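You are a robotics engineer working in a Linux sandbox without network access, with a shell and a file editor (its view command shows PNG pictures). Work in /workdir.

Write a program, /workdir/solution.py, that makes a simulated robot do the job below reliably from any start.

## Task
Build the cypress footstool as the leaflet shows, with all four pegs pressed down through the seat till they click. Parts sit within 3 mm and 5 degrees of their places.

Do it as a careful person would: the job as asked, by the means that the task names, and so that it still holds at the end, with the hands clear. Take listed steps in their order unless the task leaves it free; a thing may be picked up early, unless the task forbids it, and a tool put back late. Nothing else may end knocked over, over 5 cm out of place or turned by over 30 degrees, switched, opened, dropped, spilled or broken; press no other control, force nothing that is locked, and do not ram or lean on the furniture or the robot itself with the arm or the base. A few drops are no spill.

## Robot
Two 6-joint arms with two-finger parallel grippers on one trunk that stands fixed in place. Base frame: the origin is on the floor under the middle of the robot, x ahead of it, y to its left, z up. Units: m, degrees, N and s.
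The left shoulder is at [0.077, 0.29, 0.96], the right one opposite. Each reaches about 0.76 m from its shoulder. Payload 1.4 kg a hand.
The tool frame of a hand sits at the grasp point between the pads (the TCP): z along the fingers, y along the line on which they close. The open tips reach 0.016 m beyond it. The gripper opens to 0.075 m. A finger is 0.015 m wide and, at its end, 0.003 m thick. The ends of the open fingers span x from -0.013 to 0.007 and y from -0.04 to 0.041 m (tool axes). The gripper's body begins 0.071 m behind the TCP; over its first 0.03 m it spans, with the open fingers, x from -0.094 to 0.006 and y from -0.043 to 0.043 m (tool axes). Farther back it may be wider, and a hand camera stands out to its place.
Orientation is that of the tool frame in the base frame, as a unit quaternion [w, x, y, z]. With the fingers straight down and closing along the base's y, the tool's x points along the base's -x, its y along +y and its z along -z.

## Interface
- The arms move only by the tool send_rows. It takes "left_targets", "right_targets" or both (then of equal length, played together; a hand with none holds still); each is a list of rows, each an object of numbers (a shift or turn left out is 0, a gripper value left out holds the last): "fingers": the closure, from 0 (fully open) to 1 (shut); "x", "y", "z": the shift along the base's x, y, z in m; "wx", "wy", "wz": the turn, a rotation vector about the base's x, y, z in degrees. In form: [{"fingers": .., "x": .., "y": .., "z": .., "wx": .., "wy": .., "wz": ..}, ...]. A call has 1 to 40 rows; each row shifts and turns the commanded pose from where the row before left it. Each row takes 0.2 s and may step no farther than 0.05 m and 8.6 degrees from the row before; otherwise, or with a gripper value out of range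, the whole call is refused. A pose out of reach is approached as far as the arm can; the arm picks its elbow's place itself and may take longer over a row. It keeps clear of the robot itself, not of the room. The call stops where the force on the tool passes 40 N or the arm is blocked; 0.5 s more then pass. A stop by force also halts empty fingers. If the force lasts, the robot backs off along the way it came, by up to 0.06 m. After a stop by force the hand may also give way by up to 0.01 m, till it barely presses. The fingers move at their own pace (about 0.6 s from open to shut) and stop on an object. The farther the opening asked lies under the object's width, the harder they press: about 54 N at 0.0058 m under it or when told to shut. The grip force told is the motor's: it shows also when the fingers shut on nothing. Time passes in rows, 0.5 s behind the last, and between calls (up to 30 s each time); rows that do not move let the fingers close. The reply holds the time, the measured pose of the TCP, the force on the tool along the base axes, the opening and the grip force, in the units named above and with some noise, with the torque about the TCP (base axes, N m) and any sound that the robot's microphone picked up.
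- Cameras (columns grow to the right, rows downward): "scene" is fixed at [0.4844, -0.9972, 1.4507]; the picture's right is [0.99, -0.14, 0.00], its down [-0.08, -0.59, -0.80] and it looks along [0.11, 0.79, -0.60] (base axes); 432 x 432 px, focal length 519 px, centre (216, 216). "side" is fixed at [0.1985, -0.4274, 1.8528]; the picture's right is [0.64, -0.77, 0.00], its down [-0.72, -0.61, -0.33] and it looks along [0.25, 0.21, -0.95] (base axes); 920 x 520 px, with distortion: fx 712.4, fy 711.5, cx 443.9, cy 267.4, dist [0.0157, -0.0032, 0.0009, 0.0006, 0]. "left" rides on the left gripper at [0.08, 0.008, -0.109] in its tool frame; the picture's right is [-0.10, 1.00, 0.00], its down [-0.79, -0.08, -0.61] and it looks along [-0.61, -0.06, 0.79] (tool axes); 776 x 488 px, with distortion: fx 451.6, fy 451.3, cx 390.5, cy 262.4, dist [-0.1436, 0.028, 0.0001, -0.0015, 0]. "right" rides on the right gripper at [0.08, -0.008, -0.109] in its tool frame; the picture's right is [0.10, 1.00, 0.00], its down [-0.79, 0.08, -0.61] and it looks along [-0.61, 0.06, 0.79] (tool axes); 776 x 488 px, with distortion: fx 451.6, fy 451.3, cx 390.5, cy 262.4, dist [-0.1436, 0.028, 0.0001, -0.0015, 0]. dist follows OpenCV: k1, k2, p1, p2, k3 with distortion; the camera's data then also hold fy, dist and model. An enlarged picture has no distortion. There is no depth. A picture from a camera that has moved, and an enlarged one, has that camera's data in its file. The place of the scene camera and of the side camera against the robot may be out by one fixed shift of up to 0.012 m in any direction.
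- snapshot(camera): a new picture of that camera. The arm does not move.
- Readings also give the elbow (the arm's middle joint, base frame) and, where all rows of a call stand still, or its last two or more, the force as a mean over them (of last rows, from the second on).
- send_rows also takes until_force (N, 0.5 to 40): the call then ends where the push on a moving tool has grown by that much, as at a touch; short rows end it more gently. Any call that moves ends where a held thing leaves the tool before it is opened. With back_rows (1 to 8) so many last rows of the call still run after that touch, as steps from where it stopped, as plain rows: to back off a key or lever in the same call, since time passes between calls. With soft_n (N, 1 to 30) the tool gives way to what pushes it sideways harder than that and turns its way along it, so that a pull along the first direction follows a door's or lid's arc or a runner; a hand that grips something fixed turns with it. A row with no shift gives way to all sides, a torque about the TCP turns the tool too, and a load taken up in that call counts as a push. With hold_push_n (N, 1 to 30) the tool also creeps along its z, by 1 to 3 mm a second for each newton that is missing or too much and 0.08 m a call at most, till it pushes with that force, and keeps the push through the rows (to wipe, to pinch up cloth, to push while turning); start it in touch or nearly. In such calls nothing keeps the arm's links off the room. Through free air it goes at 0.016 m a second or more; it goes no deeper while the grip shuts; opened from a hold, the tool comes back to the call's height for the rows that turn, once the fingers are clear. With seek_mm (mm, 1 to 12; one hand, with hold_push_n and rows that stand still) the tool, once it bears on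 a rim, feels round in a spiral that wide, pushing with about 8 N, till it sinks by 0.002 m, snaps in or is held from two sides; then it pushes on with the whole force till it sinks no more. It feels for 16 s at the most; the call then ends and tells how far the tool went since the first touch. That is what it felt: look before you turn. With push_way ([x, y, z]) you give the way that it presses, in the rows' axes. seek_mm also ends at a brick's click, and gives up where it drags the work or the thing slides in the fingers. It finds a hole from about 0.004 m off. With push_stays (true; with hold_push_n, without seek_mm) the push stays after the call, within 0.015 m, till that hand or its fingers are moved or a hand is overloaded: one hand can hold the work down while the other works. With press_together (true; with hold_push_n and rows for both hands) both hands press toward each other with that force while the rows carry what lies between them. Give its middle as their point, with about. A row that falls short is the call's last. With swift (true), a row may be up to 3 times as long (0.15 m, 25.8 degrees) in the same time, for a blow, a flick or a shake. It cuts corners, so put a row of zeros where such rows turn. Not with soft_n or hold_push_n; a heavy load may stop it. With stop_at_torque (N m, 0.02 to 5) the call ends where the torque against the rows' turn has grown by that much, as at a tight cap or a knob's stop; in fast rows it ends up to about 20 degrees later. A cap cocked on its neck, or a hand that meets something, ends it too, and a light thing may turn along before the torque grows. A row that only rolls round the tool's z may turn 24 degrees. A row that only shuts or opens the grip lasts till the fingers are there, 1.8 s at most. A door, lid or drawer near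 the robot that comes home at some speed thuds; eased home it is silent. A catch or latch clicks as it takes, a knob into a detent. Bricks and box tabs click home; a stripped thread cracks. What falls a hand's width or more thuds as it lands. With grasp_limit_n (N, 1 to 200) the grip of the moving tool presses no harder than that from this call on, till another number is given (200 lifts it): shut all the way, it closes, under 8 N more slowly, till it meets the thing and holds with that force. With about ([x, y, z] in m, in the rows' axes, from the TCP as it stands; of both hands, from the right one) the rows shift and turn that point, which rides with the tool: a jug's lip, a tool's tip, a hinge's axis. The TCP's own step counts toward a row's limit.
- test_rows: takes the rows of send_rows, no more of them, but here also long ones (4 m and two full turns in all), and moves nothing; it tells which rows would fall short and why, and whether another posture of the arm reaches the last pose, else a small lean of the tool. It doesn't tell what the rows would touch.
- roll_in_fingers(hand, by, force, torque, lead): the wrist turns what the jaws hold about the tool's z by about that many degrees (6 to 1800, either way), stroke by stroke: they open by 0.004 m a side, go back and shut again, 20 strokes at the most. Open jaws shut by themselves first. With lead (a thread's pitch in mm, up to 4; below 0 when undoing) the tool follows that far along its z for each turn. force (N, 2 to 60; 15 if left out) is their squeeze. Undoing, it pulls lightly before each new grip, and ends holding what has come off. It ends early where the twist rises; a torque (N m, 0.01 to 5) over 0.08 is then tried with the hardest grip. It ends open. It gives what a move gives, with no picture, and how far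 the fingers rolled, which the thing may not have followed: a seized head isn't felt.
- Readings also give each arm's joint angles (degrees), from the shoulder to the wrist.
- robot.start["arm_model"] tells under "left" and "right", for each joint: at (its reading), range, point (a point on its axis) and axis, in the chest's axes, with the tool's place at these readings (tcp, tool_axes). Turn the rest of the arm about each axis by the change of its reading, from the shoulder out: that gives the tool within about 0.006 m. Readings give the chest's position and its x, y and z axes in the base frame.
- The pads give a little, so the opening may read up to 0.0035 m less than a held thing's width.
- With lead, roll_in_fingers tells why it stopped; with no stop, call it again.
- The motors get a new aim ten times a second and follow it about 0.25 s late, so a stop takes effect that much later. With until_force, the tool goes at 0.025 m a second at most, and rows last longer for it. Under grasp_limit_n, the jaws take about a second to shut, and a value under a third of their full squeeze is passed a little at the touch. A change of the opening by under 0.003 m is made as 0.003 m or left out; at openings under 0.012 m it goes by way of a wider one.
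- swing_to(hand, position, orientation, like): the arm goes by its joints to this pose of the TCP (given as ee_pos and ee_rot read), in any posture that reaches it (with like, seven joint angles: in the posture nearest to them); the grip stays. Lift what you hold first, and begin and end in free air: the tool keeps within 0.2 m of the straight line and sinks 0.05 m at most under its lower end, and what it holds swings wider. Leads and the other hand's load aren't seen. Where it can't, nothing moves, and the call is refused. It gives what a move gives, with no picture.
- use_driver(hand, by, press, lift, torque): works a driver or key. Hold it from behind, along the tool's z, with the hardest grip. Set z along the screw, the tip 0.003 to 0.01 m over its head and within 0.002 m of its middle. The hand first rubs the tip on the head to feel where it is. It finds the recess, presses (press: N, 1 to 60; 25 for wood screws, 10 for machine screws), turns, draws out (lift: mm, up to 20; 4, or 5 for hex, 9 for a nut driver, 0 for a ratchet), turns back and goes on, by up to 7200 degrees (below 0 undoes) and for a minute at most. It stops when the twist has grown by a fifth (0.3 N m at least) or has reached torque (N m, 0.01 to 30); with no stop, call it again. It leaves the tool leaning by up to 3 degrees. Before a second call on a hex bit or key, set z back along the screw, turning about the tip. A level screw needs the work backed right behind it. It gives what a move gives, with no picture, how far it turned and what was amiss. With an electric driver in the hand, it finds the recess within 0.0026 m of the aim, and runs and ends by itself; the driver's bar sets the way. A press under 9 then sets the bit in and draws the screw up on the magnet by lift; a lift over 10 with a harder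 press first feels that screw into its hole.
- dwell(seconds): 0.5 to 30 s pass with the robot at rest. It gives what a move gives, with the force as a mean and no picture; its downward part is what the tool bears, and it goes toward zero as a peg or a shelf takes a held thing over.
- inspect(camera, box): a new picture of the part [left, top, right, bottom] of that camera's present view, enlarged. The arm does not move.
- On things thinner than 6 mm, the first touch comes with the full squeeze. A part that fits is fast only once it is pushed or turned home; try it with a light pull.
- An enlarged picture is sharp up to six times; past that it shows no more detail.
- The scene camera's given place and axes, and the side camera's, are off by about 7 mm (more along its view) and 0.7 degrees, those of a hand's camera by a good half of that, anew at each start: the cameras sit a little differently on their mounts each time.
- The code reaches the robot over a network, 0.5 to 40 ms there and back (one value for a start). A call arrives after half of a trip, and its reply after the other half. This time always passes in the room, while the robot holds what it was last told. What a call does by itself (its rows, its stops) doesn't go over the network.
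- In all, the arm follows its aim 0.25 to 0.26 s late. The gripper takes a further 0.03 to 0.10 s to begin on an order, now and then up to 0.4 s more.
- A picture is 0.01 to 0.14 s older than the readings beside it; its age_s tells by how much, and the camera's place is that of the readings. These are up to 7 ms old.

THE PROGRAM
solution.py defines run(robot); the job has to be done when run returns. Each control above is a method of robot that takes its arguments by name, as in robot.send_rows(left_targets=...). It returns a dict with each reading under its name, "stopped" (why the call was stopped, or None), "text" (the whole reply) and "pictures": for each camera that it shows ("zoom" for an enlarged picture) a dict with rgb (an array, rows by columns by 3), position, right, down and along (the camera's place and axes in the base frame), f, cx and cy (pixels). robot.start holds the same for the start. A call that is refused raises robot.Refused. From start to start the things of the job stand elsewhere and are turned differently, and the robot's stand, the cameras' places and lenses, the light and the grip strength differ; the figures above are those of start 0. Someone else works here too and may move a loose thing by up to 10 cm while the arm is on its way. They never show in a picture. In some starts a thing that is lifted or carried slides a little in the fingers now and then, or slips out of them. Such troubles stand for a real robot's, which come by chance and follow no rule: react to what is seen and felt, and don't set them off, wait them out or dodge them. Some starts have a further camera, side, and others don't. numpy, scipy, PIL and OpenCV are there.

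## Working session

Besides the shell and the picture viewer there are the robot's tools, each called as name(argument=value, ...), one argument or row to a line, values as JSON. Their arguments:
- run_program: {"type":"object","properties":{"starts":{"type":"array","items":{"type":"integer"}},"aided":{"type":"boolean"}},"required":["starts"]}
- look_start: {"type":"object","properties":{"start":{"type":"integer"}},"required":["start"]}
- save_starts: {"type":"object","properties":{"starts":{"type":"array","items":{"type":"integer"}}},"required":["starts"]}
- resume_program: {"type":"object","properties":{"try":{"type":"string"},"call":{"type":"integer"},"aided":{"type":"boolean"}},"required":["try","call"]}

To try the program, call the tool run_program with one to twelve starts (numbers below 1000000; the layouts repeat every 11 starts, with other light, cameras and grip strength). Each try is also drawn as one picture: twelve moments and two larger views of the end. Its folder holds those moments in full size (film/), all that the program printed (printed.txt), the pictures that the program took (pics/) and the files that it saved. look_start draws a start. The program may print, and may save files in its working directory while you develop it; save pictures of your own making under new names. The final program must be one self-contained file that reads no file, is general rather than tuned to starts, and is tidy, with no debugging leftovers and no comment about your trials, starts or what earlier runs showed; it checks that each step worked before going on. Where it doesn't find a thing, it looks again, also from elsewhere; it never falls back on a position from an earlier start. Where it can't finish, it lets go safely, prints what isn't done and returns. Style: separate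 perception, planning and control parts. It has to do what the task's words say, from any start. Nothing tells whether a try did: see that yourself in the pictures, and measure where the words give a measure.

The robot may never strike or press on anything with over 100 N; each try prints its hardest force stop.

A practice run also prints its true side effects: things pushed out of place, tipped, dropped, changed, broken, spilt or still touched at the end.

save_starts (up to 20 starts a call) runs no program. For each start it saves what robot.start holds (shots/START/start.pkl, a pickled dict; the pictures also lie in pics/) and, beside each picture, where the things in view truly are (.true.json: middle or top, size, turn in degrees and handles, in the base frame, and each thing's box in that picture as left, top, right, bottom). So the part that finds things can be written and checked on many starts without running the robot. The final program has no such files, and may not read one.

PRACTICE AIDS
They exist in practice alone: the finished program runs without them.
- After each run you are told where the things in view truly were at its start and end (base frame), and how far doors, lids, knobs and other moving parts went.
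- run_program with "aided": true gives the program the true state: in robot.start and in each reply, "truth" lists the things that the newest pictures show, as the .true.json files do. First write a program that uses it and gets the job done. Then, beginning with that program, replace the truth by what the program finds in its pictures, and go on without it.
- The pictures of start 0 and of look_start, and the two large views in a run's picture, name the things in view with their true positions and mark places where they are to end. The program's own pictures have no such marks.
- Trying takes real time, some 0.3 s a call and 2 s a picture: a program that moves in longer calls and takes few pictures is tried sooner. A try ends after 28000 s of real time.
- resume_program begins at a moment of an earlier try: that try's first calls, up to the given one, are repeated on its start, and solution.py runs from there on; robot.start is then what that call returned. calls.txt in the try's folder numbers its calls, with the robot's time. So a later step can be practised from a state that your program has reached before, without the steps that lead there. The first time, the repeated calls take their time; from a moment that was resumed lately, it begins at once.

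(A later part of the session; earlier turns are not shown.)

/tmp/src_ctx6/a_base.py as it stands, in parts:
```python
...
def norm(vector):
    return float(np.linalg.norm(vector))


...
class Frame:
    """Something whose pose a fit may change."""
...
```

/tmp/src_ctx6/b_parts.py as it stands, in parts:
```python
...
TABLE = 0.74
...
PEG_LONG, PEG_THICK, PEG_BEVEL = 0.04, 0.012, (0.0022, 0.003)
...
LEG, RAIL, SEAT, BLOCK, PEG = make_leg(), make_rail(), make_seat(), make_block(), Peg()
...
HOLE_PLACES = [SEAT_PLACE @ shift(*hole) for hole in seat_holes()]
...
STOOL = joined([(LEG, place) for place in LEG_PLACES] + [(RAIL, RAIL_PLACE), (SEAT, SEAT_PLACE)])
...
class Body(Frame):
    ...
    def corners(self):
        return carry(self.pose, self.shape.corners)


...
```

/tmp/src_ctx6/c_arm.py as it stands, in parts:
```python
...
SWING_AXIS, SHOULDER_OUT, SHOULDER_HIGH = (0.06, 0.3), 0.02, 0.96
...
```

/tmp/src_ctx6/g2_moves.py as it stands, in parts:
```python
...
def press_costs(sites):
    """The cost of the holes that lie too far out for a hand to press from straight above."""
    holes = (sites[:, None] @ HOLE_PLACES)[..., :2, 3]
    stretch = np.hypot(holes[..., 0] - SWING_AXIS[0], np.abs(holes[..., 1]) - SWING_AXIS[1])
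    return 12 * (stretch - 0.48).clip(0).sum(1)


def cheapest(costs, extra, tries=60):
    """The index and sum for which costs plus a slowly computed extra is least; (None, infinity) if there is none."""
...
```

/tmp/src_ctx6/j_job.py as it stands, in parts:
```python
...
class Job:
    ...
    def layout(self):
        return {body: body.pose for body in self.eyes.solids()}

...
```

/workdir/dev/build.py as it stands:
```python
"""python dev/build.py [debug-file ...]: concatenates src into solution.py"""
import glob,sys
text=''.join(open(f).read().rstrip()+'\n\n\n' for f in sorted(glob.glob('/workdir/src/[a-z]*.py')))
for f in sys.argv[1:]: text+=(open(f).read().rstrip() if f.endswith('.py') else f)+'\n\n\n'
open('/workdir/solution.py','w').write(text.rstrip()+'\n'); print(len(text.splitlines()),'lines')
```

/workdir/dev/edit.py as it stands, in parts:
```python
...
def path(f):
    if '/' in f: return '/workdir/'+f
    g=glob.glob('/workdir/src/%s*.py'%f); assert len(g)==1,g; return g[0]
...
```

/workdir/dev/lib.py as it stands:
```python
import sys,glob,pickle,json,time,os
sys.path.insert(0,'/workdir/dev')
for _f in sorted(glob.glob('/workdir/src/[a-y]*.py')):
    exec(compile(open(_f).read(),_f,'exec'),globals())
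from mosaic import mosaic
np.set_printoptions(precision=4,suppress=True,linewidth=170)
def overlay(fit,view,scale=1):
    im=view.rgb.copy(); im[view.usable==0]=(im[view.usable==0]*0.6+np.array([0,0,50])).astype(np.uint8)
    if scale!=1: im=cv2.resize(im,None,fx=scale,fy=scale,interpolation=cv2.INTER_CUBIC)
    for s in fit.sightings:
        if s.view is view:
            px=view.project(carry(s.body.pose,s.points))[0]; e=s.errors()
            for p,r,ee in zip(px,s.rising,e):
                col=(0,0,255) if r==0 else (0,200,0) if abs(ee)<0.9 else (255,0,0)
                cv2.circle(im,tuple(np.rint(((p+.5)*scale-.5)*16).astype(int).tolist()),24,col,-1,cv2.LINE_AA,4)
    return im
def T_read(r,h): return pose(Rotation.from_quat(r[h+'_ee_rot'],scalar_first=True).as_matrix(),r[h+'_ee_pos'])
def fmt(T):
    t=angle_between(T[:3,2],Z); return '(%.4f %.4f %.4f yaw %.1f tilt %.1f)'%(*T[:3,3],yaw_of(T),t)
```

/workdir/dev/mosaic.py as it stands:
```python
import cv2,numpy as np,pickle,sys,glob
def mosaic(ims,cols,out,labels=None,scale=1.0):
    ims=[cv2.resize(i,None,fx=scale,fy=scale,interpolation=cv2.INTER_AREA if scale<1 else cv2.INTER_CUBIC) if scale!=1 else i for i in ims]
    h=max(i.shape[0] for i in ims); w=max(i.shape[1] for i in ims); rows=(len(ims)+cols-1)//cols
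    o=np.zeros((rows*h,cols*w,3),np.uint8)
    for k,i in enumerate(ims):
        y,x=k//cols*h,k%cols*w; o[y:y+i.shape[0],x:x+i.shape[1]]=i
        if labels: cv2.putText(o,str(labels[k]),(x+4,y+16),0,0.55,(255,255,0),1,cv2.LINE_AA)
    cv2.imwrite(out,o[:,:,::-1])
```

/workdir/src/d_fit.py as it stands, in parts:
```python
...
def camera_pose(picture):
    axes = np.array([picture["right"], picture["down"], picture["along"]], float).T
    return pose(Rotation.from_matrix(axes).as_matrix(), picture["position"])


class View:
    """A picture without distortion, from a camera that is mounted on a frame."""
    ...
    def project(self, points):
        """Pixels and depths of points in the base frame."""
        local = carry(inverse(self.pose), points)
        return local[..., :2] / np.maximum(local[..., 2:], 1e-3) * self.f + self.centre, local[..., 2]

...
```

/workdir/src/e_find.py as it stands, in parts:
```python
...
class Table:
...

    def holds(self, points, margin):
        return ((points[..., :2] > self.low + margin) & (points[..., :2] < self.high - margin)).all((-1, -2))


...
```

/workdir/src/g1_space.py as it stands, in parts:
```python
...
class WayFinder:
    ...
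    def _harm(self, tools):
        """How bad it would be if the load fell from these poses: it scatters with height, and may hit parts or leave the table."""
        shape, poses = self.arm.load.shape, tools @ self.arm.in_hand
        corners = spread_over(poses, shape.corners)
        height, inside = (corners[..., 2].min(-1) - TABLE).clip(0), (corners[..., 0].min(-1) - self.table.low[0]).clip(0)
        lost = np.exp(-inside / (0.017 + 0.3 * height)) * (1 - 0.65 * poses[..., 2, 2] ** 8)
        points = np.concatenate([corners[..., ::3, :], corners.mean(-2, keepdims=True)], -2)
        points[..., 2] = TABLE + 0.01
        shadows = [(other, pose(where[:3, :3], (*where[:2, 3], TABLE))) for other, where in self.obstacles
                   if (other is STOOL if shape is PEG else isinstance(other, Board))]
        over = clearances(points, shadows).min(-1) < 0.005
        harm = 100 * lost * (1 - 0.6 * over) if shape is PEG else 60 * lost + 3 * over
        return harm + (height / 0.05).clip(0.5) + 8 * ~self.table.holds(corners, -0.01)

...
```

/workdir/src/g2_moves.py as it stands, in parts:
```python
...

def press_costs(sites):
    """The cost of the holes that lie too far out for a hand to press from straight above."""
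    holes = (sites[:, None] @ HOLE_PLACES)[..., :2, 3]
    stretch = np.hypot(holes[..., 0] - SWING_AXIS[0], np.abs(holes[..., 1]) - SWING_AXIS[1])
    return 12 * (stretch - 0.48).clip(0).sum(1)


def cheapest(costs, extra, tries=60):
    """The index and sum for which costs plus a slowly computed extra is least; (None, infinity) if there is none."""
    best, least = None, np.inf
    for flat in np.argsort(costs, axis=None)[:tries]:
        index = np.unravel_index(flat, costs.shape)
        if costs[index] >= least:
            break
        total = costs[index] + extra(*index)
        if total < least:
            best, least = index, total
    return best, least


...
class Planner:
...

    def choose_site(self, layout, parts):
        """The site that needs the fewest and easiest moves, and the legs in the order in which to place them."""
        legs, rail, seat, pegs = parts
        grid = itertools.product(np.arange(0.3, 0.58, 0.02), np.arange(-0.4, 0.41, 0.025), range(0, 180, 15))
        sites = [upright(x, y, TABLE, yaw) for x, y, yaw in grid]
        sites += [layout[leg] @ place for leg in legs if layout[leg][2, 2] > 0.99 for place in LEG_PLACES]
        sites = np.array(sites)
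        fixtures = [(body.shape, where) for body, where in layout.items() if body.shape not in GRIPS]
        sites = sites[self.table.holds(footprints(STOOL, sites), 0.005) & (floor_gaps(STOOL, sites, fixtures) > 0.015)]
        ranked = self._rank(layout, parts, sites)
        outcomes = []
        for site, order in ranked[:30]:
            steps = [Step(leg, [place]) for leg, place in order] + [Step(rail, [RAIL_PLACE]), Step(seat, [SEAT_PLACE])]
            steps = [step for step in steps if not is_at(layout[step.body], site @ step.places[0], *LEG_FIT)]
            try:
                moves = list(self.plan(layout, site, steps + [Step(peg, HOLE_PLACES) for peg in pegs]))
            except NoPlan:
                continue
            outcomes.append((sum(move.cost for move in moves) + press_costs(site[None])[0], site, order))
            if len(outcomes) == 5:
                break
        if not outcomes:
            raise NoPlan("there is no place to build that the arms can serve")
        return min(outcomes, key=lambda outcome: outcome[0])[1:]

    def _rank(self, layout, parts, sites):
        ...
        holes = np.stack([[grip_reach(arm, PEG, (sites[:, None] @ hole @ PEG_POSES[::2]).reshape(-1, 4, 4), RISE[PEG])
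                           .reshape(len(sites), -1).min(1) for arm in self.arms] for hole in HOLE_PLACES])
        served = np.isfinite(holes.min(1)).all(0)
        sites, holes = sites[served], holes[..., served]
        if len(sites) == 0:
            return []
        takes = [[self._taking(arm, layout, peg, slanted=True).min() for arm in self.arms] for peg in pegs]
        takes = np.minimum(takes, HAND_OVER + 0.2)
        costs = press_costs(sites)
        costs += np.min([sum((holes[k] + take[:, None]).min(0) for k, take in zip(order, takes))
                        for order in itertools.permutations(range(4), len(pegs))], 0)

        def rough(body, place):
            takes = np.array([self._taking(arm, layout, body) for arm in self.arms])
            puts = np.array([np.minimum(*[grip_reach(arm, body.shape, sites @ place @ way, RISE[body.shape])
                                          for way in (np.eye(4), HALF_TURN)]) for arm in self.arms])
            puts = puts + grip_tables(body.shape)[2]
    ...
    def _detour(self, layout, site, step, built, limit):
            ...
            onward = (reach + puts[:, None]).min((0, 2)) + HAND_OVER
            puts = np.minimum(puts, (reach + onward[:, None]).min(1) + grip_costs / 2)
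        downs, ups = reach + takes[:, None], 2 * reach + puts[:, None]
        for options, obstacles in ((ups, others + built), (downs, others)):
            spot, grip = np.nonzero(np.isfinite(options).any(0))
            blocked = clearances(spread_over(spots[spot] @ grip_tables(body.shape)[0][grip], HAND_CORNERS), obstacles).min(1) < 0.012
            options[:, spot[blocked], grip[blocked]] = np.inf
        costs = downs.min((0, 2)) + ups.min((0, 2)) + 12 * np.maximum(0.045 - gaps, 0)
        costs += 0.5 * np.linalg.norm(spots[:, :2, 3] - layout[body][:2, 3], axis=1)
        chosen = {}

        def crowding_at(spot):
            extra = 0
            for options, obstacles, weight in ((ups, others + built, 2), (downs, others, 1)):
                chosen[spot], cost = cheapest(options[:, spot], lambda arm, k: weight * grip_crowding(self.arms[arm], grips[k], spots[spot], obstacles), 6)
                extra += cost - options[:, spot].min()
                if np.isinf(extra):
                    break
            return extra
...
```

```bash
cd /workdir && cat dev/plan1.py dev/debug.py dev/ed; cat dev/off.py | head -80
```

```text
from off import *
SH={v:k for k,v in NAMES.items()}
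def world_of(i):
    W=pickle.load(open(f'/workdir/dev/world{i}.pkl','rb')); lay={}
    for n,T in W['bodies']: lay[Body(SH[n],T)]=T
    if W['leaflet']: lay[Body(Shape(W['leaflet'][0]),W['leaflet'][1])]=W['leaflet'][1]
    S=pickle.load(open(f'/workdir/shots/{i}/start.pkl','rb')); arms=[Arm(h,S) for h in SIDES]
    for a,e in zip(arms,W['errors']): a.errors=e
    return lay,arms,Table(*W['table'])
def draw(lay,moves,site):
    im=np.full((300,560,3),255,np.uint8)
    def px(p): return (int((0.7-p[1])/0.0025),int((0.9-p[0])/0.0025))
    def poly(sh,T,c): cv2.polylines(im,[np.array([px(q) for q in footprints(sh,[T])[0]])],True,c,1)
    for b,T in lay.items(): poly(b.shape,T,(0,0,0))
    poly(STOOL,site,(0,160,0))
    cur=dict(lay)
    for m in moves:
        c=(255,0,0) if m.arm.hand=='left' else (0,0,255)
        poly(m.body.shape,m.goal,c); cv2.arrowedLine(im,px(cur[m.body][:3,3]),px(m.goal[:3,3]),c,1,tipLength=0.05); cur[m.body]=m.goal
    return im
def describe(m):
    if isinstance(m,Drag): return '%s drag %.1f'%(m.arm.hand[0],m.cost)
    lean=math.degrees(math.asin(-(m.goal@m.grip.tool)[2,0]))
    return '%s %s%s(%d,%.1f)'%(m.arm.hand[0],NAMES[m.body.shape],'' if m.place is not None else '*' if m.goal[2,2]>0.9 or m.body.shape is PEG else '**',round(lean),m.cost)
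if __name__=='__main__':
  ims=[]
  for i in (map(int,sys.argv[1:]) if len(sys.argv)>1 else range(11)):
    lay,arms,table=world_of(i); P=Planner(arms,table)
    of=lambda sh:[b for b in lay if b.shape is sh]
    parts=(of(LEG),of(RAIL)[0],of(SEAT)[0],of(PEG)); t0=time.time()
    try: site,order=P.choose_site(lay,parts)
    except NoPlan as e: print(i,e,time.time()-t0); continue
    t1=time.time()
    steps=[Step(l,[p]) for l,p in order if not is_at(lay[l],site@p,*LEG_FIT)]+[Step(parts[1],[RAIL_PLACE]),Step(parts[2],[SEAT_PLACE])]+[Step(p,HOLE_PLACES) for p in parts[3]]
    moves=list(P.plan(lay,site,steps))
    print(i,fmt(site)[:-10],'%.1f+%.1fs'%(t1-t0,time.time()-t1),len(moves),'%.1f'%sum(m.cost for m in moves),' '.join(map(describe,moves)))
    ims.append(draw(lay,moves,site))
  mosaic(ims,3,'view/m%s.png'%os.environ.get('M','1'),range(len(ims)),1.0)
# ---- development harness: logs, checkpoints; never part of the final program
import pickle, io, os, time, traceback
SHARED = dict(LEG=LEG, RAIL=RAIL, SEAT=SEAT, BLOCK=BLOCK, PEG=PEG, STOOL=STOOL)
PLACES = LEG_PLACES + HOLE_PLACES + [RAIL_PLACE, SEAT_PLACE]
class Dbg: call = 0; job = None; log = None; truth = None; clock = 0; shot = {}
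def say(*a):
    if Dbg.log: print(*a, file=Dbg.log, flush=True)
    else: print(*a)
def f_(v, k=1, d=1): return '[' + ' '.join('%.*f' % (d, x * k) for x in v) + ']'
def fp(T): return '%s y%.1f t%.1f' % (f_(T[:3, 3], 1000), yaw_of(T), angle_between(T[:3, 2], Z))
def plain(o, memo):
    """Object graph -> plain data, so that it loads under changed code."""
    if isinstance(o, Spy): return ('robot',)
    for k, v in SHARED.items():
        if o is v: return ('shape', k)
    for k, v in enumerate(PLACES):
        if o is v: return ('place', k)
    if isinstance(o, Planner): return ('planner',)
    if isinstance(o, (list, set, tuple)): return (type(o).__name__, [plain(x, memo) for x in o])
    if isinstance(o, dict): return ('dict', [(plain(k, memo), plain(v, memo)) for k, v in o.items()])
    if globals().get(type(o).__name__) is type(o) and hasattr(o, '__dict__'):
        if id(o) in memo: return ('ref', id(o))
        memo[id(o)] = o
        return ('obj', id(o), type(o).__name__, [(k, plain(v, memo)) for k, v in vars(o).items()])
    return ('val', o)
def unplain(p, robot, memo):
    k = p[0]
    if k == 'robot': return robot
    if k == 'shape': return SHARED[p[1]]
    if k == 'place': return PLACES[p[1]]
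    if k == 'planner': return None
    if k in ('list', 'set', 'tuple'): return {'list': list, 'set': set, 'tuple': tuple}[k](unplain(x, robot, memo) for x in p[1])
    if k == 'dict': return {unplain(a, robot, memo): unplain(b, robot, memo) for a, b in p[1]}
    if k == 'ref': return memo[p[1]]
    if k == 'obj':
        o = memo[p[1]] = object.__new__(globals()[p[2]])
        for name, v in p[3]: setattr(o, name, unplain(v, robot, memo))
        return o
    return p[1]
def save_state(name, extra=None):
    os.makedirs('ck', exist_ok=True)
    pickle.dump(plain((Dbg.job, extra), {}), open('ck/%s.pkl' % name, 'wb'))
def load_state(path, robot):
    job, extra = unplain(pickle.load(open(path, 'rb')), robot, {})
    for a in job.arms:
        if not hasattr(a, 'failures'): a.failures = a.barred
    if not hasattr(job, 'working'): job.working = None
    if job.eyes.leaflet: job.eyes.leaflet.shape.__class__ = Leaflet
    if job.eyes.table is not None: job.planner = Planner(job.arms, job.eyes.table)
    return job, extra
class Spy:
    def __init__(s, robot): s._r = robot; s.start = robot.start; s.Refused = robot.Refused
    def __getattr__(s, name):
        def call(**kw):
            r = getattr(s._r, name)(**kw); Dbg.call += 1; Dbg.clock = r.get('clock', Dbg.clock)
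            if 'truth' in r and r['pictures']: Dbg.truth = r['truth']
            for p in r['pictures'].values(): p['call'] = Dbg.call
            if name in ('snapshot', 'inspect'): return r
            hand = next((h for h in SIDES if h + '_targets' in kw), None); line = '%d %.0fs %s' % (Dbg.call, Dbg.clock, name)
            if hand:
                rows = kw[hand + '_targets']; tot = np.array([[w.get(k, 0) for k in ('x', 'y', 'z', 'wx', 'wy', 'wz')] for w in rows]).sum(0)
                arm = next(a for a in Dbg.job.arms if a.hand == hand); now = np.array(r[hand + '_ee_pos'])
                line = '%d %.0fs %s n%d cmd%s %.1fd got%s F%s w%.1f g%.0f %s' % (Dbg.call, Dbg.clock, hand[0], len(rows), f_(tot[:3], 1000), norm(tot[3:]), f_(now - arm.reading[:3, 3], 1000),
                        f_(r[hand + '_contact_force'], 1, 0), r[hand + '_width'] * 1000, r[hand + '_finger_force'], {k: v for k, v in kw.items() if 'targets' not in k} or '')
            known = ('clock', 'left_', 'right_', 'chest ', 'truth', 'left joints', 'right joints')
            more = [l for l in r['text'].splitlines() if not l.startswith(known + ('stopped',))]
            say('  ', line, 'STOP ' + str(r['stopped']).replace('the force on the tool changed by as much as was asked; the commanded pose now lies on the row\'s line, as far along as the tool got', 'touch')[8:] if r['stopped'] else '', ' | '.join(more)[:300], [k for k in r if not k.startswith(known) and k not in ('stopped', 'text', 'pictures')] or '')
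            return r
        return call
def truth_error(body):
    best = None
    for t in Dbg.truth or []:
        if NAMES[body.shape] in t['name']:
            d = body.middle - t['centre']
            if best is None or norm(d) < norm(best[0]): best = d, t
    return best
_view, _track = Eyes.view, Eyes.track
def view(self, camera, picture=None):
    picture = picture or self.picture(camera); v = _view(self, camera, picture); v.call = picture.get('call'); return v
def track(self, views, focus=(), *more, **kw):
    if Dbg.log: save_state('look%d' % Dbg.call, ([(v.camera, v.call) for v in views], list(focus), more, kw))
    before = {b: b.pose for b in self.bodies}; tools = [a.tool.pose for a in self.arms]; sig = {a: np.sqrt(np.diag(a.tool_doubt())[:3]) for a in self.arms}; t0 = time.process_time()
    out = _track(self, views, focus, *more, **kw)
    text = []
    for b, (share, n) in out.items():
        if b not in focus and share > 0.7: continue
        d, a = difference(before[b], b.pose)
        text.append('%s%s %.2f/%d' % (NAMES[b.shape][0].upper() if b in focus else NAMES[b.shape][0], '*' * any(x.load is b for x in self.arms), share, n) + (' d%s %.1f' % (f_(d, 1000), norm(a)) if b in focus and len(focus) < 4 and norm(d) > 3e-4 else ''))
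    say(' look', Dbg.call, ''.join(v.camera.name[0] if v.camera.arm else v.camera.name[1] for v in views), '%.1fs' % (time.process_time() - t0), ' '.join(text), 'tool',
        *['%s%s %.1f s%s' % (a.hand[0], f_(difference(t, a.tool.pose)[0], 1000), distance(t, a.tool.pose)[1], f_(sig[a], 1000, 0)) for a, t in zip(self.arms, tools) if distance(t, a.tool.pose)[0] > 5e-4])
    return out
Eyes.view, Eyes.track = view, track
def traced(cls, name, describe=lambda *a, **k: ''):
    inner = getattr(cls, name)
    def outer(self, *a, **k):
        say(name, *[x.hand if isinstance(x, Arm) else NAMES[x.shape] + ' ' + fp(x.pose) if isinstance(x, Body) else '' for x in a], describe(self, *a, **k))
        return inner(self, *a, **k)
    setattr(cls, name, outer)
for _n in ('park', 'take', 'let_go', 'put_down', 'fit_in', 'press', 'drag', 'withdraw'):
    if hasattr(Hands, _n): traced(Hands, _n)
for _n in ('survey', 'search'): traced(Job, _n)
_step, _review, _note = Job.step, Job.review, Job.note
def step(self):
    save_state('move%d' % Dbg.call); s = self.progress
    say('== step at call', Dbg.call, '%.0fs' % Dbg.clock, time.strftime('%H:%M:%S'))
    if Dbg.call >= globals().get('LAST_CALL', 1e9) or (s and len(s.built) >= globals().get('LAST_BUILT', 9)): raise SystemExit
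    return _step(self)
def review(self):
    try: _review(self)
    finally:
        s = self.progress
        if s:
            back = inverse(s.site); near = [(b, p) for b in self.eyes.bodies + [b for b in s.built if b not in self.eyes.bodies and not s.pressed] for sh, p in [(LEG, LEG_PLACES[0]), (LEG, LEG_PLACES[1]), (RAIL, RAIL_PLACE), (SEAT, SEAT_PLACE)] if b.shape is sh and norm(b.pose[:3, 3] - (s.site @ p)[:3, 3]) < 0.02]
            say('= site', fp(s.site), 'built', len(s.built), *[NAMES[b.shape] + fp(inverse(p) @ back @ facing_like(b.pose, s.site)) for b, p in near], {k: round(float(peg_depth(p, s.holes()[k])) * 1000, 1) for k, p in s.filling(self.eyes.all(PEG)).items()} or '', s.pressed or '', [NAMES[m] for m in self.eyes.missing()] or '')
def note(self, trouble):
    say('!! TROUBLE at', Dbg.call, trouble, '<', *[f.name for f in traceback.extract_tb(trouble.__traceback__)[2:] if f.name not in ('outer', 'step')])
    if self.troubles >= globals().get('LAST_TROUBLE', 99): raise SystemExit
    _note(self, trouble)
Job.step, Job.review, Job.note = step, review, note
_init = Job.__init__
def init(self, robot): Dbg.job = self; _init(self, robot)
Job.__init__ = init
_run = run
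def run(robot):
    Dbg.log = open('log.txt', 'w'); spy = Spy(robot); Dbg.call = 0
    try:
        if 'RESUME' in globals():
            Dbg.call = int(RESUME.rstrip('.pkl').split('move')[-1]); job, _ = load_state(RESUME, spy); Dbg.job = job
            globals().get('resumed', lambda job: None)(job); Job.__new__ = lambda cls, robot: job; Job.__init__ = lambda *a: None; _run(spy)
        else: _run(spy)
    except SystemExit: pass
    except Exception:
        say(traceback.format_exc()); print(traceback.format_exc()[-400:])
    print('calls', Dbg.call, 'clock', Dbg.clock)
#!/bin/bash
cd /workdir; (echo "import sys; sys.path.insert(0,'/workdir/dev'); from edit import *"; cat) | python -
"""Offline access to a run's checkpoints and pictures."""
from lib import *
def run(robot): pass
exec(compile(open('/workdir/dev/debug.py').read(),'debug.py','exec'),globals())
if not os.environ.get("SAY"): say=lambda *a: None
def pic(d,call):
    files=sorted((f for f in glob.glob(f'{d}/pics/*.json') if 'true' not in f and not f.split('/')[-1].startswith('000')),key=lambda f:int(f.split('/')[-1].split('_')[0]))
    calls=[int(l.split()[0]) for l in open(d+'/calls.txt') if l.split()[-1] in('snapshot','inspect')]
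    f=files[calls.index(call)-len(calls)]; p=json.load(open(f)); p['rgb']=cv2.imread(f[:-5]+'.png')[:,:,::-1].copy(); p['call']=call; return p
def rundir(s): 
    a,b=s.split(':'); return '/workdir/runs/%03d_start%s'%(int(a),b)
def looks(d): return sorted(int(f.split('look')[-1][:-4]) for f in glob.glob(d+'/ck/look*.pkl'))
def load_look(d,call):
    job,(vs,focus,more,kw)=load_state(f'{d}/ck/look{call}.pkl',None); Dbg.job=job; Dbg.call=call
    return job,[job.eyes.view(c,pic(d,k)) for c,k in vs],focus,more,kw
def drawn(view,bodies,width=None):
    im=view.rgb.copy(); im[view.usable==0]=(im[view.usable==0]*0.6+np.array([0,0,50])).astype(np.uint8)
    for b in bodies:
        s=sight(view,b,bodies)
        if s is None: continue
        find_edges(s,3*max(1,s.coarseness/1.2)); e=s.errors()
        for p,r,ee in zip(s.pixels,s.rising,e):
            col=(0,0,255) if r==0 else (0,220,0) if abs(ee)<s.coarseness else (255,0,0)
            cv2.circle(im,tuple(np.rint(p*16).astype(int).tolist()),30,col,-1,cv2.LINE_AA,4)
    return im if width is None else cv2.resize(im,None,fx=width/im.shape[1],fy=width/im.shape[1],interpolation=cv2.INTER_AREA)
if __name__=='__main__':
    d=rundir(sys.argv[1]); ims=[]; labels=[]
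    for c in sys.argv[2:]:
        job,views,focus,more,kw=load_look(d,int(c)); job.eyes.track(views,focus,*more,**kw)
        for v in views:
            im=drawn(v,job.eyes.bodies); k=min(int(os.environ.get('W',640))/im.shape[1],int(os.environ.get('W',640))*0.63/im.shape[0])
            ims.append(cv2.resize(im,None,fx=k,fy=k,interpolation=cv2.INTER_AREA)); labels.append('%s %s'%(v.call,v.camera.name))
    mosaic(ims,int(os.environ.get('C',2)),'/workdir/view/m1.png',labels)
```

```bash
cd /workdir && python dev/build.py >/dev/null && cp solution.py /tmp/sol_plain_ctx7a.py; cat dev/lib.py | head -30; (cd dev && M=1 python plan1.py) 2>&1 | cut -c1-260; cat dev/ways.py
```

```text
import sys,glob,pickle,json,time,os
sys.path.insert(0,'/workdir/dev')
for _f in sorted(glob.glob('/workdir/src/[a-y]*.py')):
    exec(compile(open(_f).read(),_f,'exec'),globals())
from mosaic import mosaic
np.set_printoptions(precision=4,suppress=True,linewidth=170)
def overlay(fit,view,scale=1):
    im=view.rgb.copy(); im[view.usable==0]=(im[view.usable==0]*0.6+np.array([0,0,50])).astype(np.uint8)
    if scale!=1: im=cv2.resize(im,None,fx=scale,fy=scale,interpolation=cv2.INTER_CUBIC)
    for s in fit.sightings:
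        if s.view is view:
            px=view.project(carry(s.body.pose,s.points))[0]; e=s.errors()
            for p,r,ee in zip(px,s.rising,e):
                col=(0,0,255) if r==0 else (0,200,0) if abs(ee)<0.9 else (255,0,0)
                cv2.circle(im,tuple(np.rint(((p+.5)*scale-.5)*16).astype(int).tolist()),24,col,-1,cv2.LINE_AA,4)
    return im
def T_read(r,h): return pose(Rotation.from_quat(r[h+'_ee_rot'],scalar_first=True).as_matrix(),r[h+'_ee_pos'])
def fmt(T):
    t=angle_between(T[:3,2],Z); return '(%.4f %.4f %.4f yaw %.1f tilt %.1f)'%(*T[:3,3],yaw_of(T),t)
0 (0.3800 -0.2750 0.7400 yaw 90.0 21.3+1.7s 12 15.1 r peg*(15,1.2) r peg*(15,1.2) r leg(12,1.0) r leg(0,1.0) r rail(0,1.4) r seat(32,1.3) r peg(-45,1.4) r peg(-45,1.5) l peg*(0,1.2) r peg(-45,1.4) l peg*(0,1.2) r peg(-45,1.4)
1 (0.4200 -0.1250 0.7400 yaw 75.0 33.1+5.3s 12 15.4 r peg*(15,1.2) l peg*(28,1.3) l peg*(0,1.2) r leg(0,1.0) r leg(32,1.2) r rail(0,1.0) l seat(40,1.5) r peg(-45,1.3) r peg(-45,1.4) l peg(-45,1.7) l peg*(0,1.2) r peg(-45,1.4)
2 (0.4400 0.0250 0.7400 yaw 90.0 17.0+1.9s 11 13.7 r peg*(0,1.2) r peg*(15,1.2) l peg*(28,1.4) r leg(12,1.0) l leg(32,1.2) r rail(22,1.1) l seat(12,1.0) r peg(-45,1.4) l peg(-45,1.4) l peg(-45,1.4) r peg(-45,1.5)
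3 (0.3800 -0.2000 0.7400 yaw 90.0 22.5+1.9s 11 14.3 r peg*(0,1.2) r leg(12,1.0) r leg(32,1.2) r rail(22,1.4) l seat(40,1.4) r peg(-45,1.3) r peg(-45,1.4) l peg*(15,1.2) r peg(-45,1.4) l peg*(28,1.3) r peg(-45,1.6)
4 (0.4400 -0.0750 0.7400 yaw 90.0 84.0+2.9s 16 20.9 r rail*(22,1.2) r peg*(45,1.4) l peg*(28,1.5) r leg(40,1.4) r leg(12,1.0) r rail(12,1.0) l peg*(0,1.3) l peg*(45,1.4) l peg*(15,1.3) l drag 1.1 l seat(32,1.2) r peg(-45,1.4) l peg(-45,1.4) l peg(-45,1.7) l pe
5 (0.3800 -0.1250 0.7400 yaw 90.0 18.6+1.9s 12 16.2 r peg*(0,1.2) r leg(0,1.0) l leg(32,1.2) r rail*(32,1.7) r rail(32,1.2) l seat(32,1.2) r peg(-45,1.4) r peg(-45,1.7) l peg*(0,1.5) l peg(-45,1.4) l peg*(0,1.4) r peg(-45,1.4)
6 (0.4200 -0.0750 0.7400 yaw 105.0 23.4+1.0s 10 14.0 r leg(32,1.2) l leg(22,1.1) r rail(0,1.4) l seat(32,1.2) l peg(-45,1.5) l peg(-45,1.6) l peg*(38,2.0) r peg(-45,1.4) l peg*(0,1.3) r peg(-45,1.4)
7 (0.4200 -0.2000 0.7400 yaw 0.0 26.2+1.5s 11 13.9 r leg(12,1.0) l leg(32,1.2) r rail(0,1.0) l seat*(22,1.2) r seat(40,1.4) r peg(-45,1.3) l peg(-45,1.4) l peg*(0,1.2) r peg(-45,1.4) l peg*(28,1.3) r peg(-45,1.4)
8 (0.4800 0.0000 0.7400 yaw 90.0 19.4+1.0s 9 11.6 l peg*(0,1.2) l leg(12,1.0) r leg(12,1.0) r rail(32,1.5) l seat(32,1.3) r peg(-45,1.3) l peg(-45,1.3) l peg(-45,1.4) l peg(-45,1.5)
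9 (0.3800 -0.1750 0.7400 yaw 90.0 18.8+1.6s 10 13.0 l peg*(28,1.3) r leg(12,1.0) l leg(22,1.1) r rail(12,1.0) l seat(40,1.4) r peg(-45,1.4) l peg(-45,1.6) r peg(-45,1.6) l peg*(0,1.3) r peg(-45,1.4)
10 (0.3800 -0.1500 0.7400 yaw 0.0 25.5+1.0s 9 11.6 r leg(12,1.0) l leg(22,1.1) r rail(22,1.2) l seat(40,1.4) r peg(-45,1.3) l peg(-45,1.4) r peg(-45,1.6) l peg*(0,1.2) r peg(-45,1.4)
from off import *
import re
def risk_of(arm,way,table,stool):
    readings=[r for pair in zip([arm.joints,*way],way) for r in eased(tool_pose(arm.hand,np.linspace(*pair,25)),0.022,6.5)]
    T=arm.links(solve_joints(arm.hand,np.array(readings)))[-1]@arm.in_hand
    c=spread_over(T,arm.load.shape.corners); h=c[...,2].min(-1)-TABLE; dd=c[...,0].min(-1)-table.low[0]
    lost=np.exp(-1.5*dd.clip(0)/(0.025+0.45*h.clip(0)))
    if stool is not None:
        l=carry(inverse(stool.pose),T[:,:3,3]); lost*=np.where((abs(l[:,0])<0.12)&(abs(l[:,1])<0.07),0.4,1)
    weak=1-0.65*abs(T[:,2,2])**8
    return len(T),(lost*weak).sum(),T
def cases(runs,shape):
    for d in runs:
        prev=None
        for c in looks(d):
            job,_=load_state(f'{d}/ck/look{c}.pkl',None)
            arm=next((a for a in job.arms if a.load is not None),None)
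            if arm is None: prev=None; continue
            if prev is not None: continue
            prev=c
            if (arm.load.shape is PEG)!=(shape=='peg'): continue
            yield d,c,job,arm
if __name__=='__main__':
  tot=[]; ims=[]
  for d,c,job,arm in cases([rundir(a) for a in sys.argv[2:]],sys.argv[1]):
    goal=arm.joints.copy(); arm.joints=arm.solve(raised(arm.origin@inverse(arm.in_hand),0.025)); arm._place()
    t0=time.process_time(); way=WayFinder(arm,goal,job.hands.obstacles(arm),job.eyes.table,arm.opening).search(); t=time.process_time()-t0
    if way is None: print(d[-7:],c,'NONE'); continue
    n,r,T=risk_of(arm,way,job.eyes.table,(job.eyes.all(STOOL)+[None])[0]); tot.append((n,r,t,len(way)))
    im=np.full((200,330,3),255,np.uint8); px=lambda p:(int((0.45-p[1])/0.0027),int((0.75-p[0])/0.0027))
    for b in job.eyes.bodies:
        if b is not arm.load: cv2.polylines(im,[np.array([px(q) for q in footprints(b.shape,[b.pose])[0]])],True,(0,0,0),1)
    cv2.line(im,px((job.eyes.table.low[0],1)),px((job.eyes.table.low[0],-1)),(128,128,128))
    for t_ in T:
        k=np.clip((t_[2,3]-TABLE)/0.17,0,1); cv2.circle(im,px(t_[:3,3]),2,(int(255*k),int(200*(1-k)),int(255*(abs(t_[2,2])>0.9))),-1)
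    cv2.putText(im,'%d %.1f'%(n,r),(5,195),0,0.5,(0,0,0)); ims.append(im)
  tot=np.array(tot); print(len(tot),'rows %.1f risk %.2f cpu %.1f hops %.1f'%tuple(tot.mean(0)),'max',tot.max(0).round(1))
  mosaic(ims[:20],5,'/workdir/view/m1.png',['']*20,1.0)
```

```bash
cd /workdir && dev/ed <<'E'
cut('g2','def press_costs(sites):','def cheapest(','')
sub('g2','''    def choose_site(self, layout, parts):''','''    def _edge_costs(self, x, height):
        """What it costs to hold a peg this high and this near to the table's edge, where it would be lost if it slipped."""
        return 2.5 * self.table.brink(x, height)

    def _site_costs(self, sites):
        """The cost of holes that lie near the table's edge, or too far out for a hand to press from straight above."""
        holes = (sites[:, None] @ HOLE_PLACES)[..., :2, 3]
        stretch = np.hypot(holes[..., 0] - SWING_AXIS[0], np.abs(holes[..., 1]) - SWING_AXIS[1])
        return (12 * (stretch - 0.48).clip(0) + self._edge_costs(holes[..., 0], STOOL.high[2])).sum(1)

    def choose_site(self, layout, parts):''')
sub('g2','press_costs(site[None])','self._site_costs(site[None])')
sub('g2','costs = press_costs(sites)','costs = self._site_costs(sites)')
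sub('g2','''        costs += 0.5 * np.linalg.norm(spots[:, :2, 3] - layout[body][:2, 3], axis=1)
''','''        costs += 0.5 * np.linalg.norm(spots[:, :2, 3] - layout[body][:2, 3], axis=1)
        costs += (body.shape is PEG) * self._edge_costs(spots[:, 0, 3] - PEG_LONG / 2, 0.06)
''')
sub('e','''    def holds(self, points, margin):''','''    def brink(self, x, height):
        """About how likely a thing that falls from this height is to scatter over the near edge."""
        return np.exp(-np.maximum(x - self.low[0], 0) / (0.017 + 0.3 * height))

    def holds(self, points, margin):''')
sub('g1','''        height, inside = (corners[..., 2].min(-1) - TABLE).clip(0), (corners[..., 0].min(-1) - self.table.low[0]).clip(0)
        lost = np.exp(-inside / (0.017 + 0.3 * height)) * (1 - 0.65 * poses[..., 2, 2] ** 8)
''','''        height = (corners[..., 2].min(-1) - TABLE).clip(0)
        lost = self.table.brink(corners[..., 0].min(-1), height) * (1 - 0.65 * poses[..., 2, 2] ** 8)
''')
E
(cd dev && M=2 python plan1.py 0 1 2 3 4 > /tmp/p1.txt 2>&1 & cd dev && M=3 python plan1.py 5 6 7 8 9 10 > /tmp/p2.txt 2>&1; wait); cat /tmp/p1.txt /tmp/p2.txt | cut -c1-300; python - <<'E'
import pickle
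for i in range(11): print(i, pickle.load(open(f'/workdir/dev/world{i}.pkl','rb'))['table'])
E
```

```text
0 (0.4400 -0.3750 0.7400 yaw 90.0 24.3+2.3s 13 16.6 r rail*(0,1.2) r peg*(0,1.5) r peg*(0,1.5) r leg(12,1.0) r leg(12,1.0) r rail(0,1.0) r seat(32,1.3) r peg(-45,1.4) r peg(-45,1.4) l peg*(0,1.2) r peg(-45,1.4) l peg*(0,1.2) r peg(-45,1.6)
1 (0.4800 -0.1250 0.7400 yaw 105.0 24.1+2.3s 11 15.2 l peg*(15,1.2) l peg*(0,1.2) r leg(32,1.2) r leg(12,1.0) l rail(40,1.9) l seat(40,1.4) r peg(-45,1.3) r peg(-45,1.4) r peg(-45,1.6) l peg*(0,1.2) r peg(-45,1.7)
2 (0.4800 0.0000 0.7400 yaw 105.0 21.4+2.1s 11 14.2 r peg*(15,1.2) l peg*(15,1.2) l peg*(28,1.4) r leg(12,1.0) l leg(32,1.2) r rail(40,1.5) l seat(22,1.1) r peg(-45,1.4) l peg(-45,1.4) r peg(-45,1.4) l peg(-45,1.4)
3 (0.4200 -0.2000 0.7400 yaw 105.0 31.8+2.3s 12 15.4 r rail*(22,1.3) l peg*(28,1.3) r leg(0,1.0) r leg(32,1.2) r rail(0,1.2) l seat(40,1.4) r peg(-45,1.3) r peg(-45,1.4) l peg*(15,1.2) r peg(-45,1.4) l peg*(28,1.3) r peg(-45,1.4)
4 (0.4400 -0.0750 0.7400 yaw 90.0 74.5+3.6s 16 20.9 r rail*(22,1.2) r peg*(45,1.4) l peg*(28,1.5) r leg(40,1.4) r leg(12,1.0) r rail(12,1.0) l peg*(0,1.3) l peg*(45,1.4) l peg*(15,1.3) l drag 1.1 l seat(32,1.2) r peg(-45,1.4) l peg(-45,1.4) l peg(-45,1.7) l peg*(15,1.4) r peg(-45,1.4)
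5 (0.4000 -0.1250 0.7400 yaw 90.0 23.1+2.2s 12 15.9 r rail*(32,1.5) l peg*(15,1.2) r leg(0,1.0) l leg(32,1.2) r rail(22,1.1) l seat(32,1.2) l peg(-45,1.4) r peg(-45,1.7) l peg*(28,1.5) r peg(-45,1.4) l peg*(0,1.4) l peg(-45,1.4)
6 (0.4600 0.0000 0.7400 yaw 90.0 15.4+1.7s 11 14.1 l peg*(0,1.2) r leg(32,1.2) l leg(22,1.1) r rail(22,1.1) l seat(32,1.2) l peg(-45,1.4) l peg(-45,1.6) l peg*(0,1.2) l peg(-45,1.4) l peg*(0,1.3) r peg(-45,1.4)
7 (0.4600 -0.1750 0.7400 yaw 105.0 31.2+1.5s 11 14.3 l peg*(0,1.2) r peg*(28,1.4) r leg(12,1.0) l leg(40,1.4) r rail(12,1.0) l seat(40,1.6) r peg(-45,1.3) r peg(-45,1.4) r peg(-45,1.4) l peg*(0,1.2) r peg(-45,1.4)
8 (0.4600 0.0000 0.7400 yaw 90.0 15.4+1.1s 9 11.6 l peg*(0,1.2) l leg(12,1.0) r leg(12,1.0) r rail(32,1.5) l seat(32,1.3) l peg(-45,1.3) l peg(-45,1.4) r peg(-45,1.4) l peg(-45,1.5)
9 (0.5000 0.0000 0.7400 yaw 90.0 21.0+1.4s 10 12.9 l leg(22,1.1) r leg(12,1.0) r rail*(0,1.2) r rail(40,1.4) l seat(40,1.4) r peg(-45,1.3) l peg(-45,1.3) l peg(-45,1.4) l peg*(0,1.3) r peg(-45,1.5)
10 (0.4400 -0.0500 0.7400 yaw 105.0 20.7+1.2s 10 12.7 r peg*(45,1.4) r leg(12,1.0) l leg(22,1.1) r rail(22,1.1) l seat(22,1.1) r peg(-45,1.4) l peg(-45,1.5) r peg(-45,1.6) l peg*(0,1.2) r peg(-45,1.4)
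0 (array([ 0.298     , -0.50827201]), array([0.61027192, 0.23576623]))
1 (array([ 0.292     , -0.27709164]), array([0.73250094, 0.33552942]))
2 (array([ 0.352     , -0.32126485]), array([0.70114677, 0.48751634]))
3 (array([ 0.298     , -0.37383368]), array([0.69015967, 0.36268565]))
4 (array([ 0.35      , -0.40508607]), array([0.81193038, 0.34225392]))
5 (array([ 0.286     , -0.28129125]), array([0.6926576, 0.412612 ]))
6 (array([ 0.294     , -0.25127299]), array([0.75728393, 0.54342017]))
7 (array([ 0.28753412, -0.43736294]), array([0.73349305, 0.33139328]))
8 (array([ 0.302     , -0.20062597]), array([0.81396737, 0.40883256]))
9 (array([ 0.28    , -0.330718]), array([0.78926108, 0.42419224]))
10 (array([ 0.25      , -0.41680595]), array([0.74751626, 0.39375987]))
```

```bash
cd /workdir && python - <<'E'
import sys; sys.path.insert(0,'dev')
from lib import *
ims=[]
for i in range(11):
    S=pickle.load(open(f'shots/{i}/start.pkl','rb')); W=pickle.load(open(f'dev/world{i}.pkl','rb'))
    p=S['pictures']['scene']; v=View(p,Frame(camera_pose(p)))
    lo,hi=W['table']; im=p['rgb'].copy()
    pts=v.project(np.array([(lo[0],lo[1],TABLE),(hi[0],lo[1],TABLE),(hi[0],hi[1],TABLE),(lo[0],hi[1],TABLE)]))[0]
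    cv2.polylines(im,[pts.astype(np.int32)],True,(255,0,0),1); ims.append(im)
mosaic(ims,4,'view/m1.png',range(11),0.7)
E
```

```text
(no output)
```

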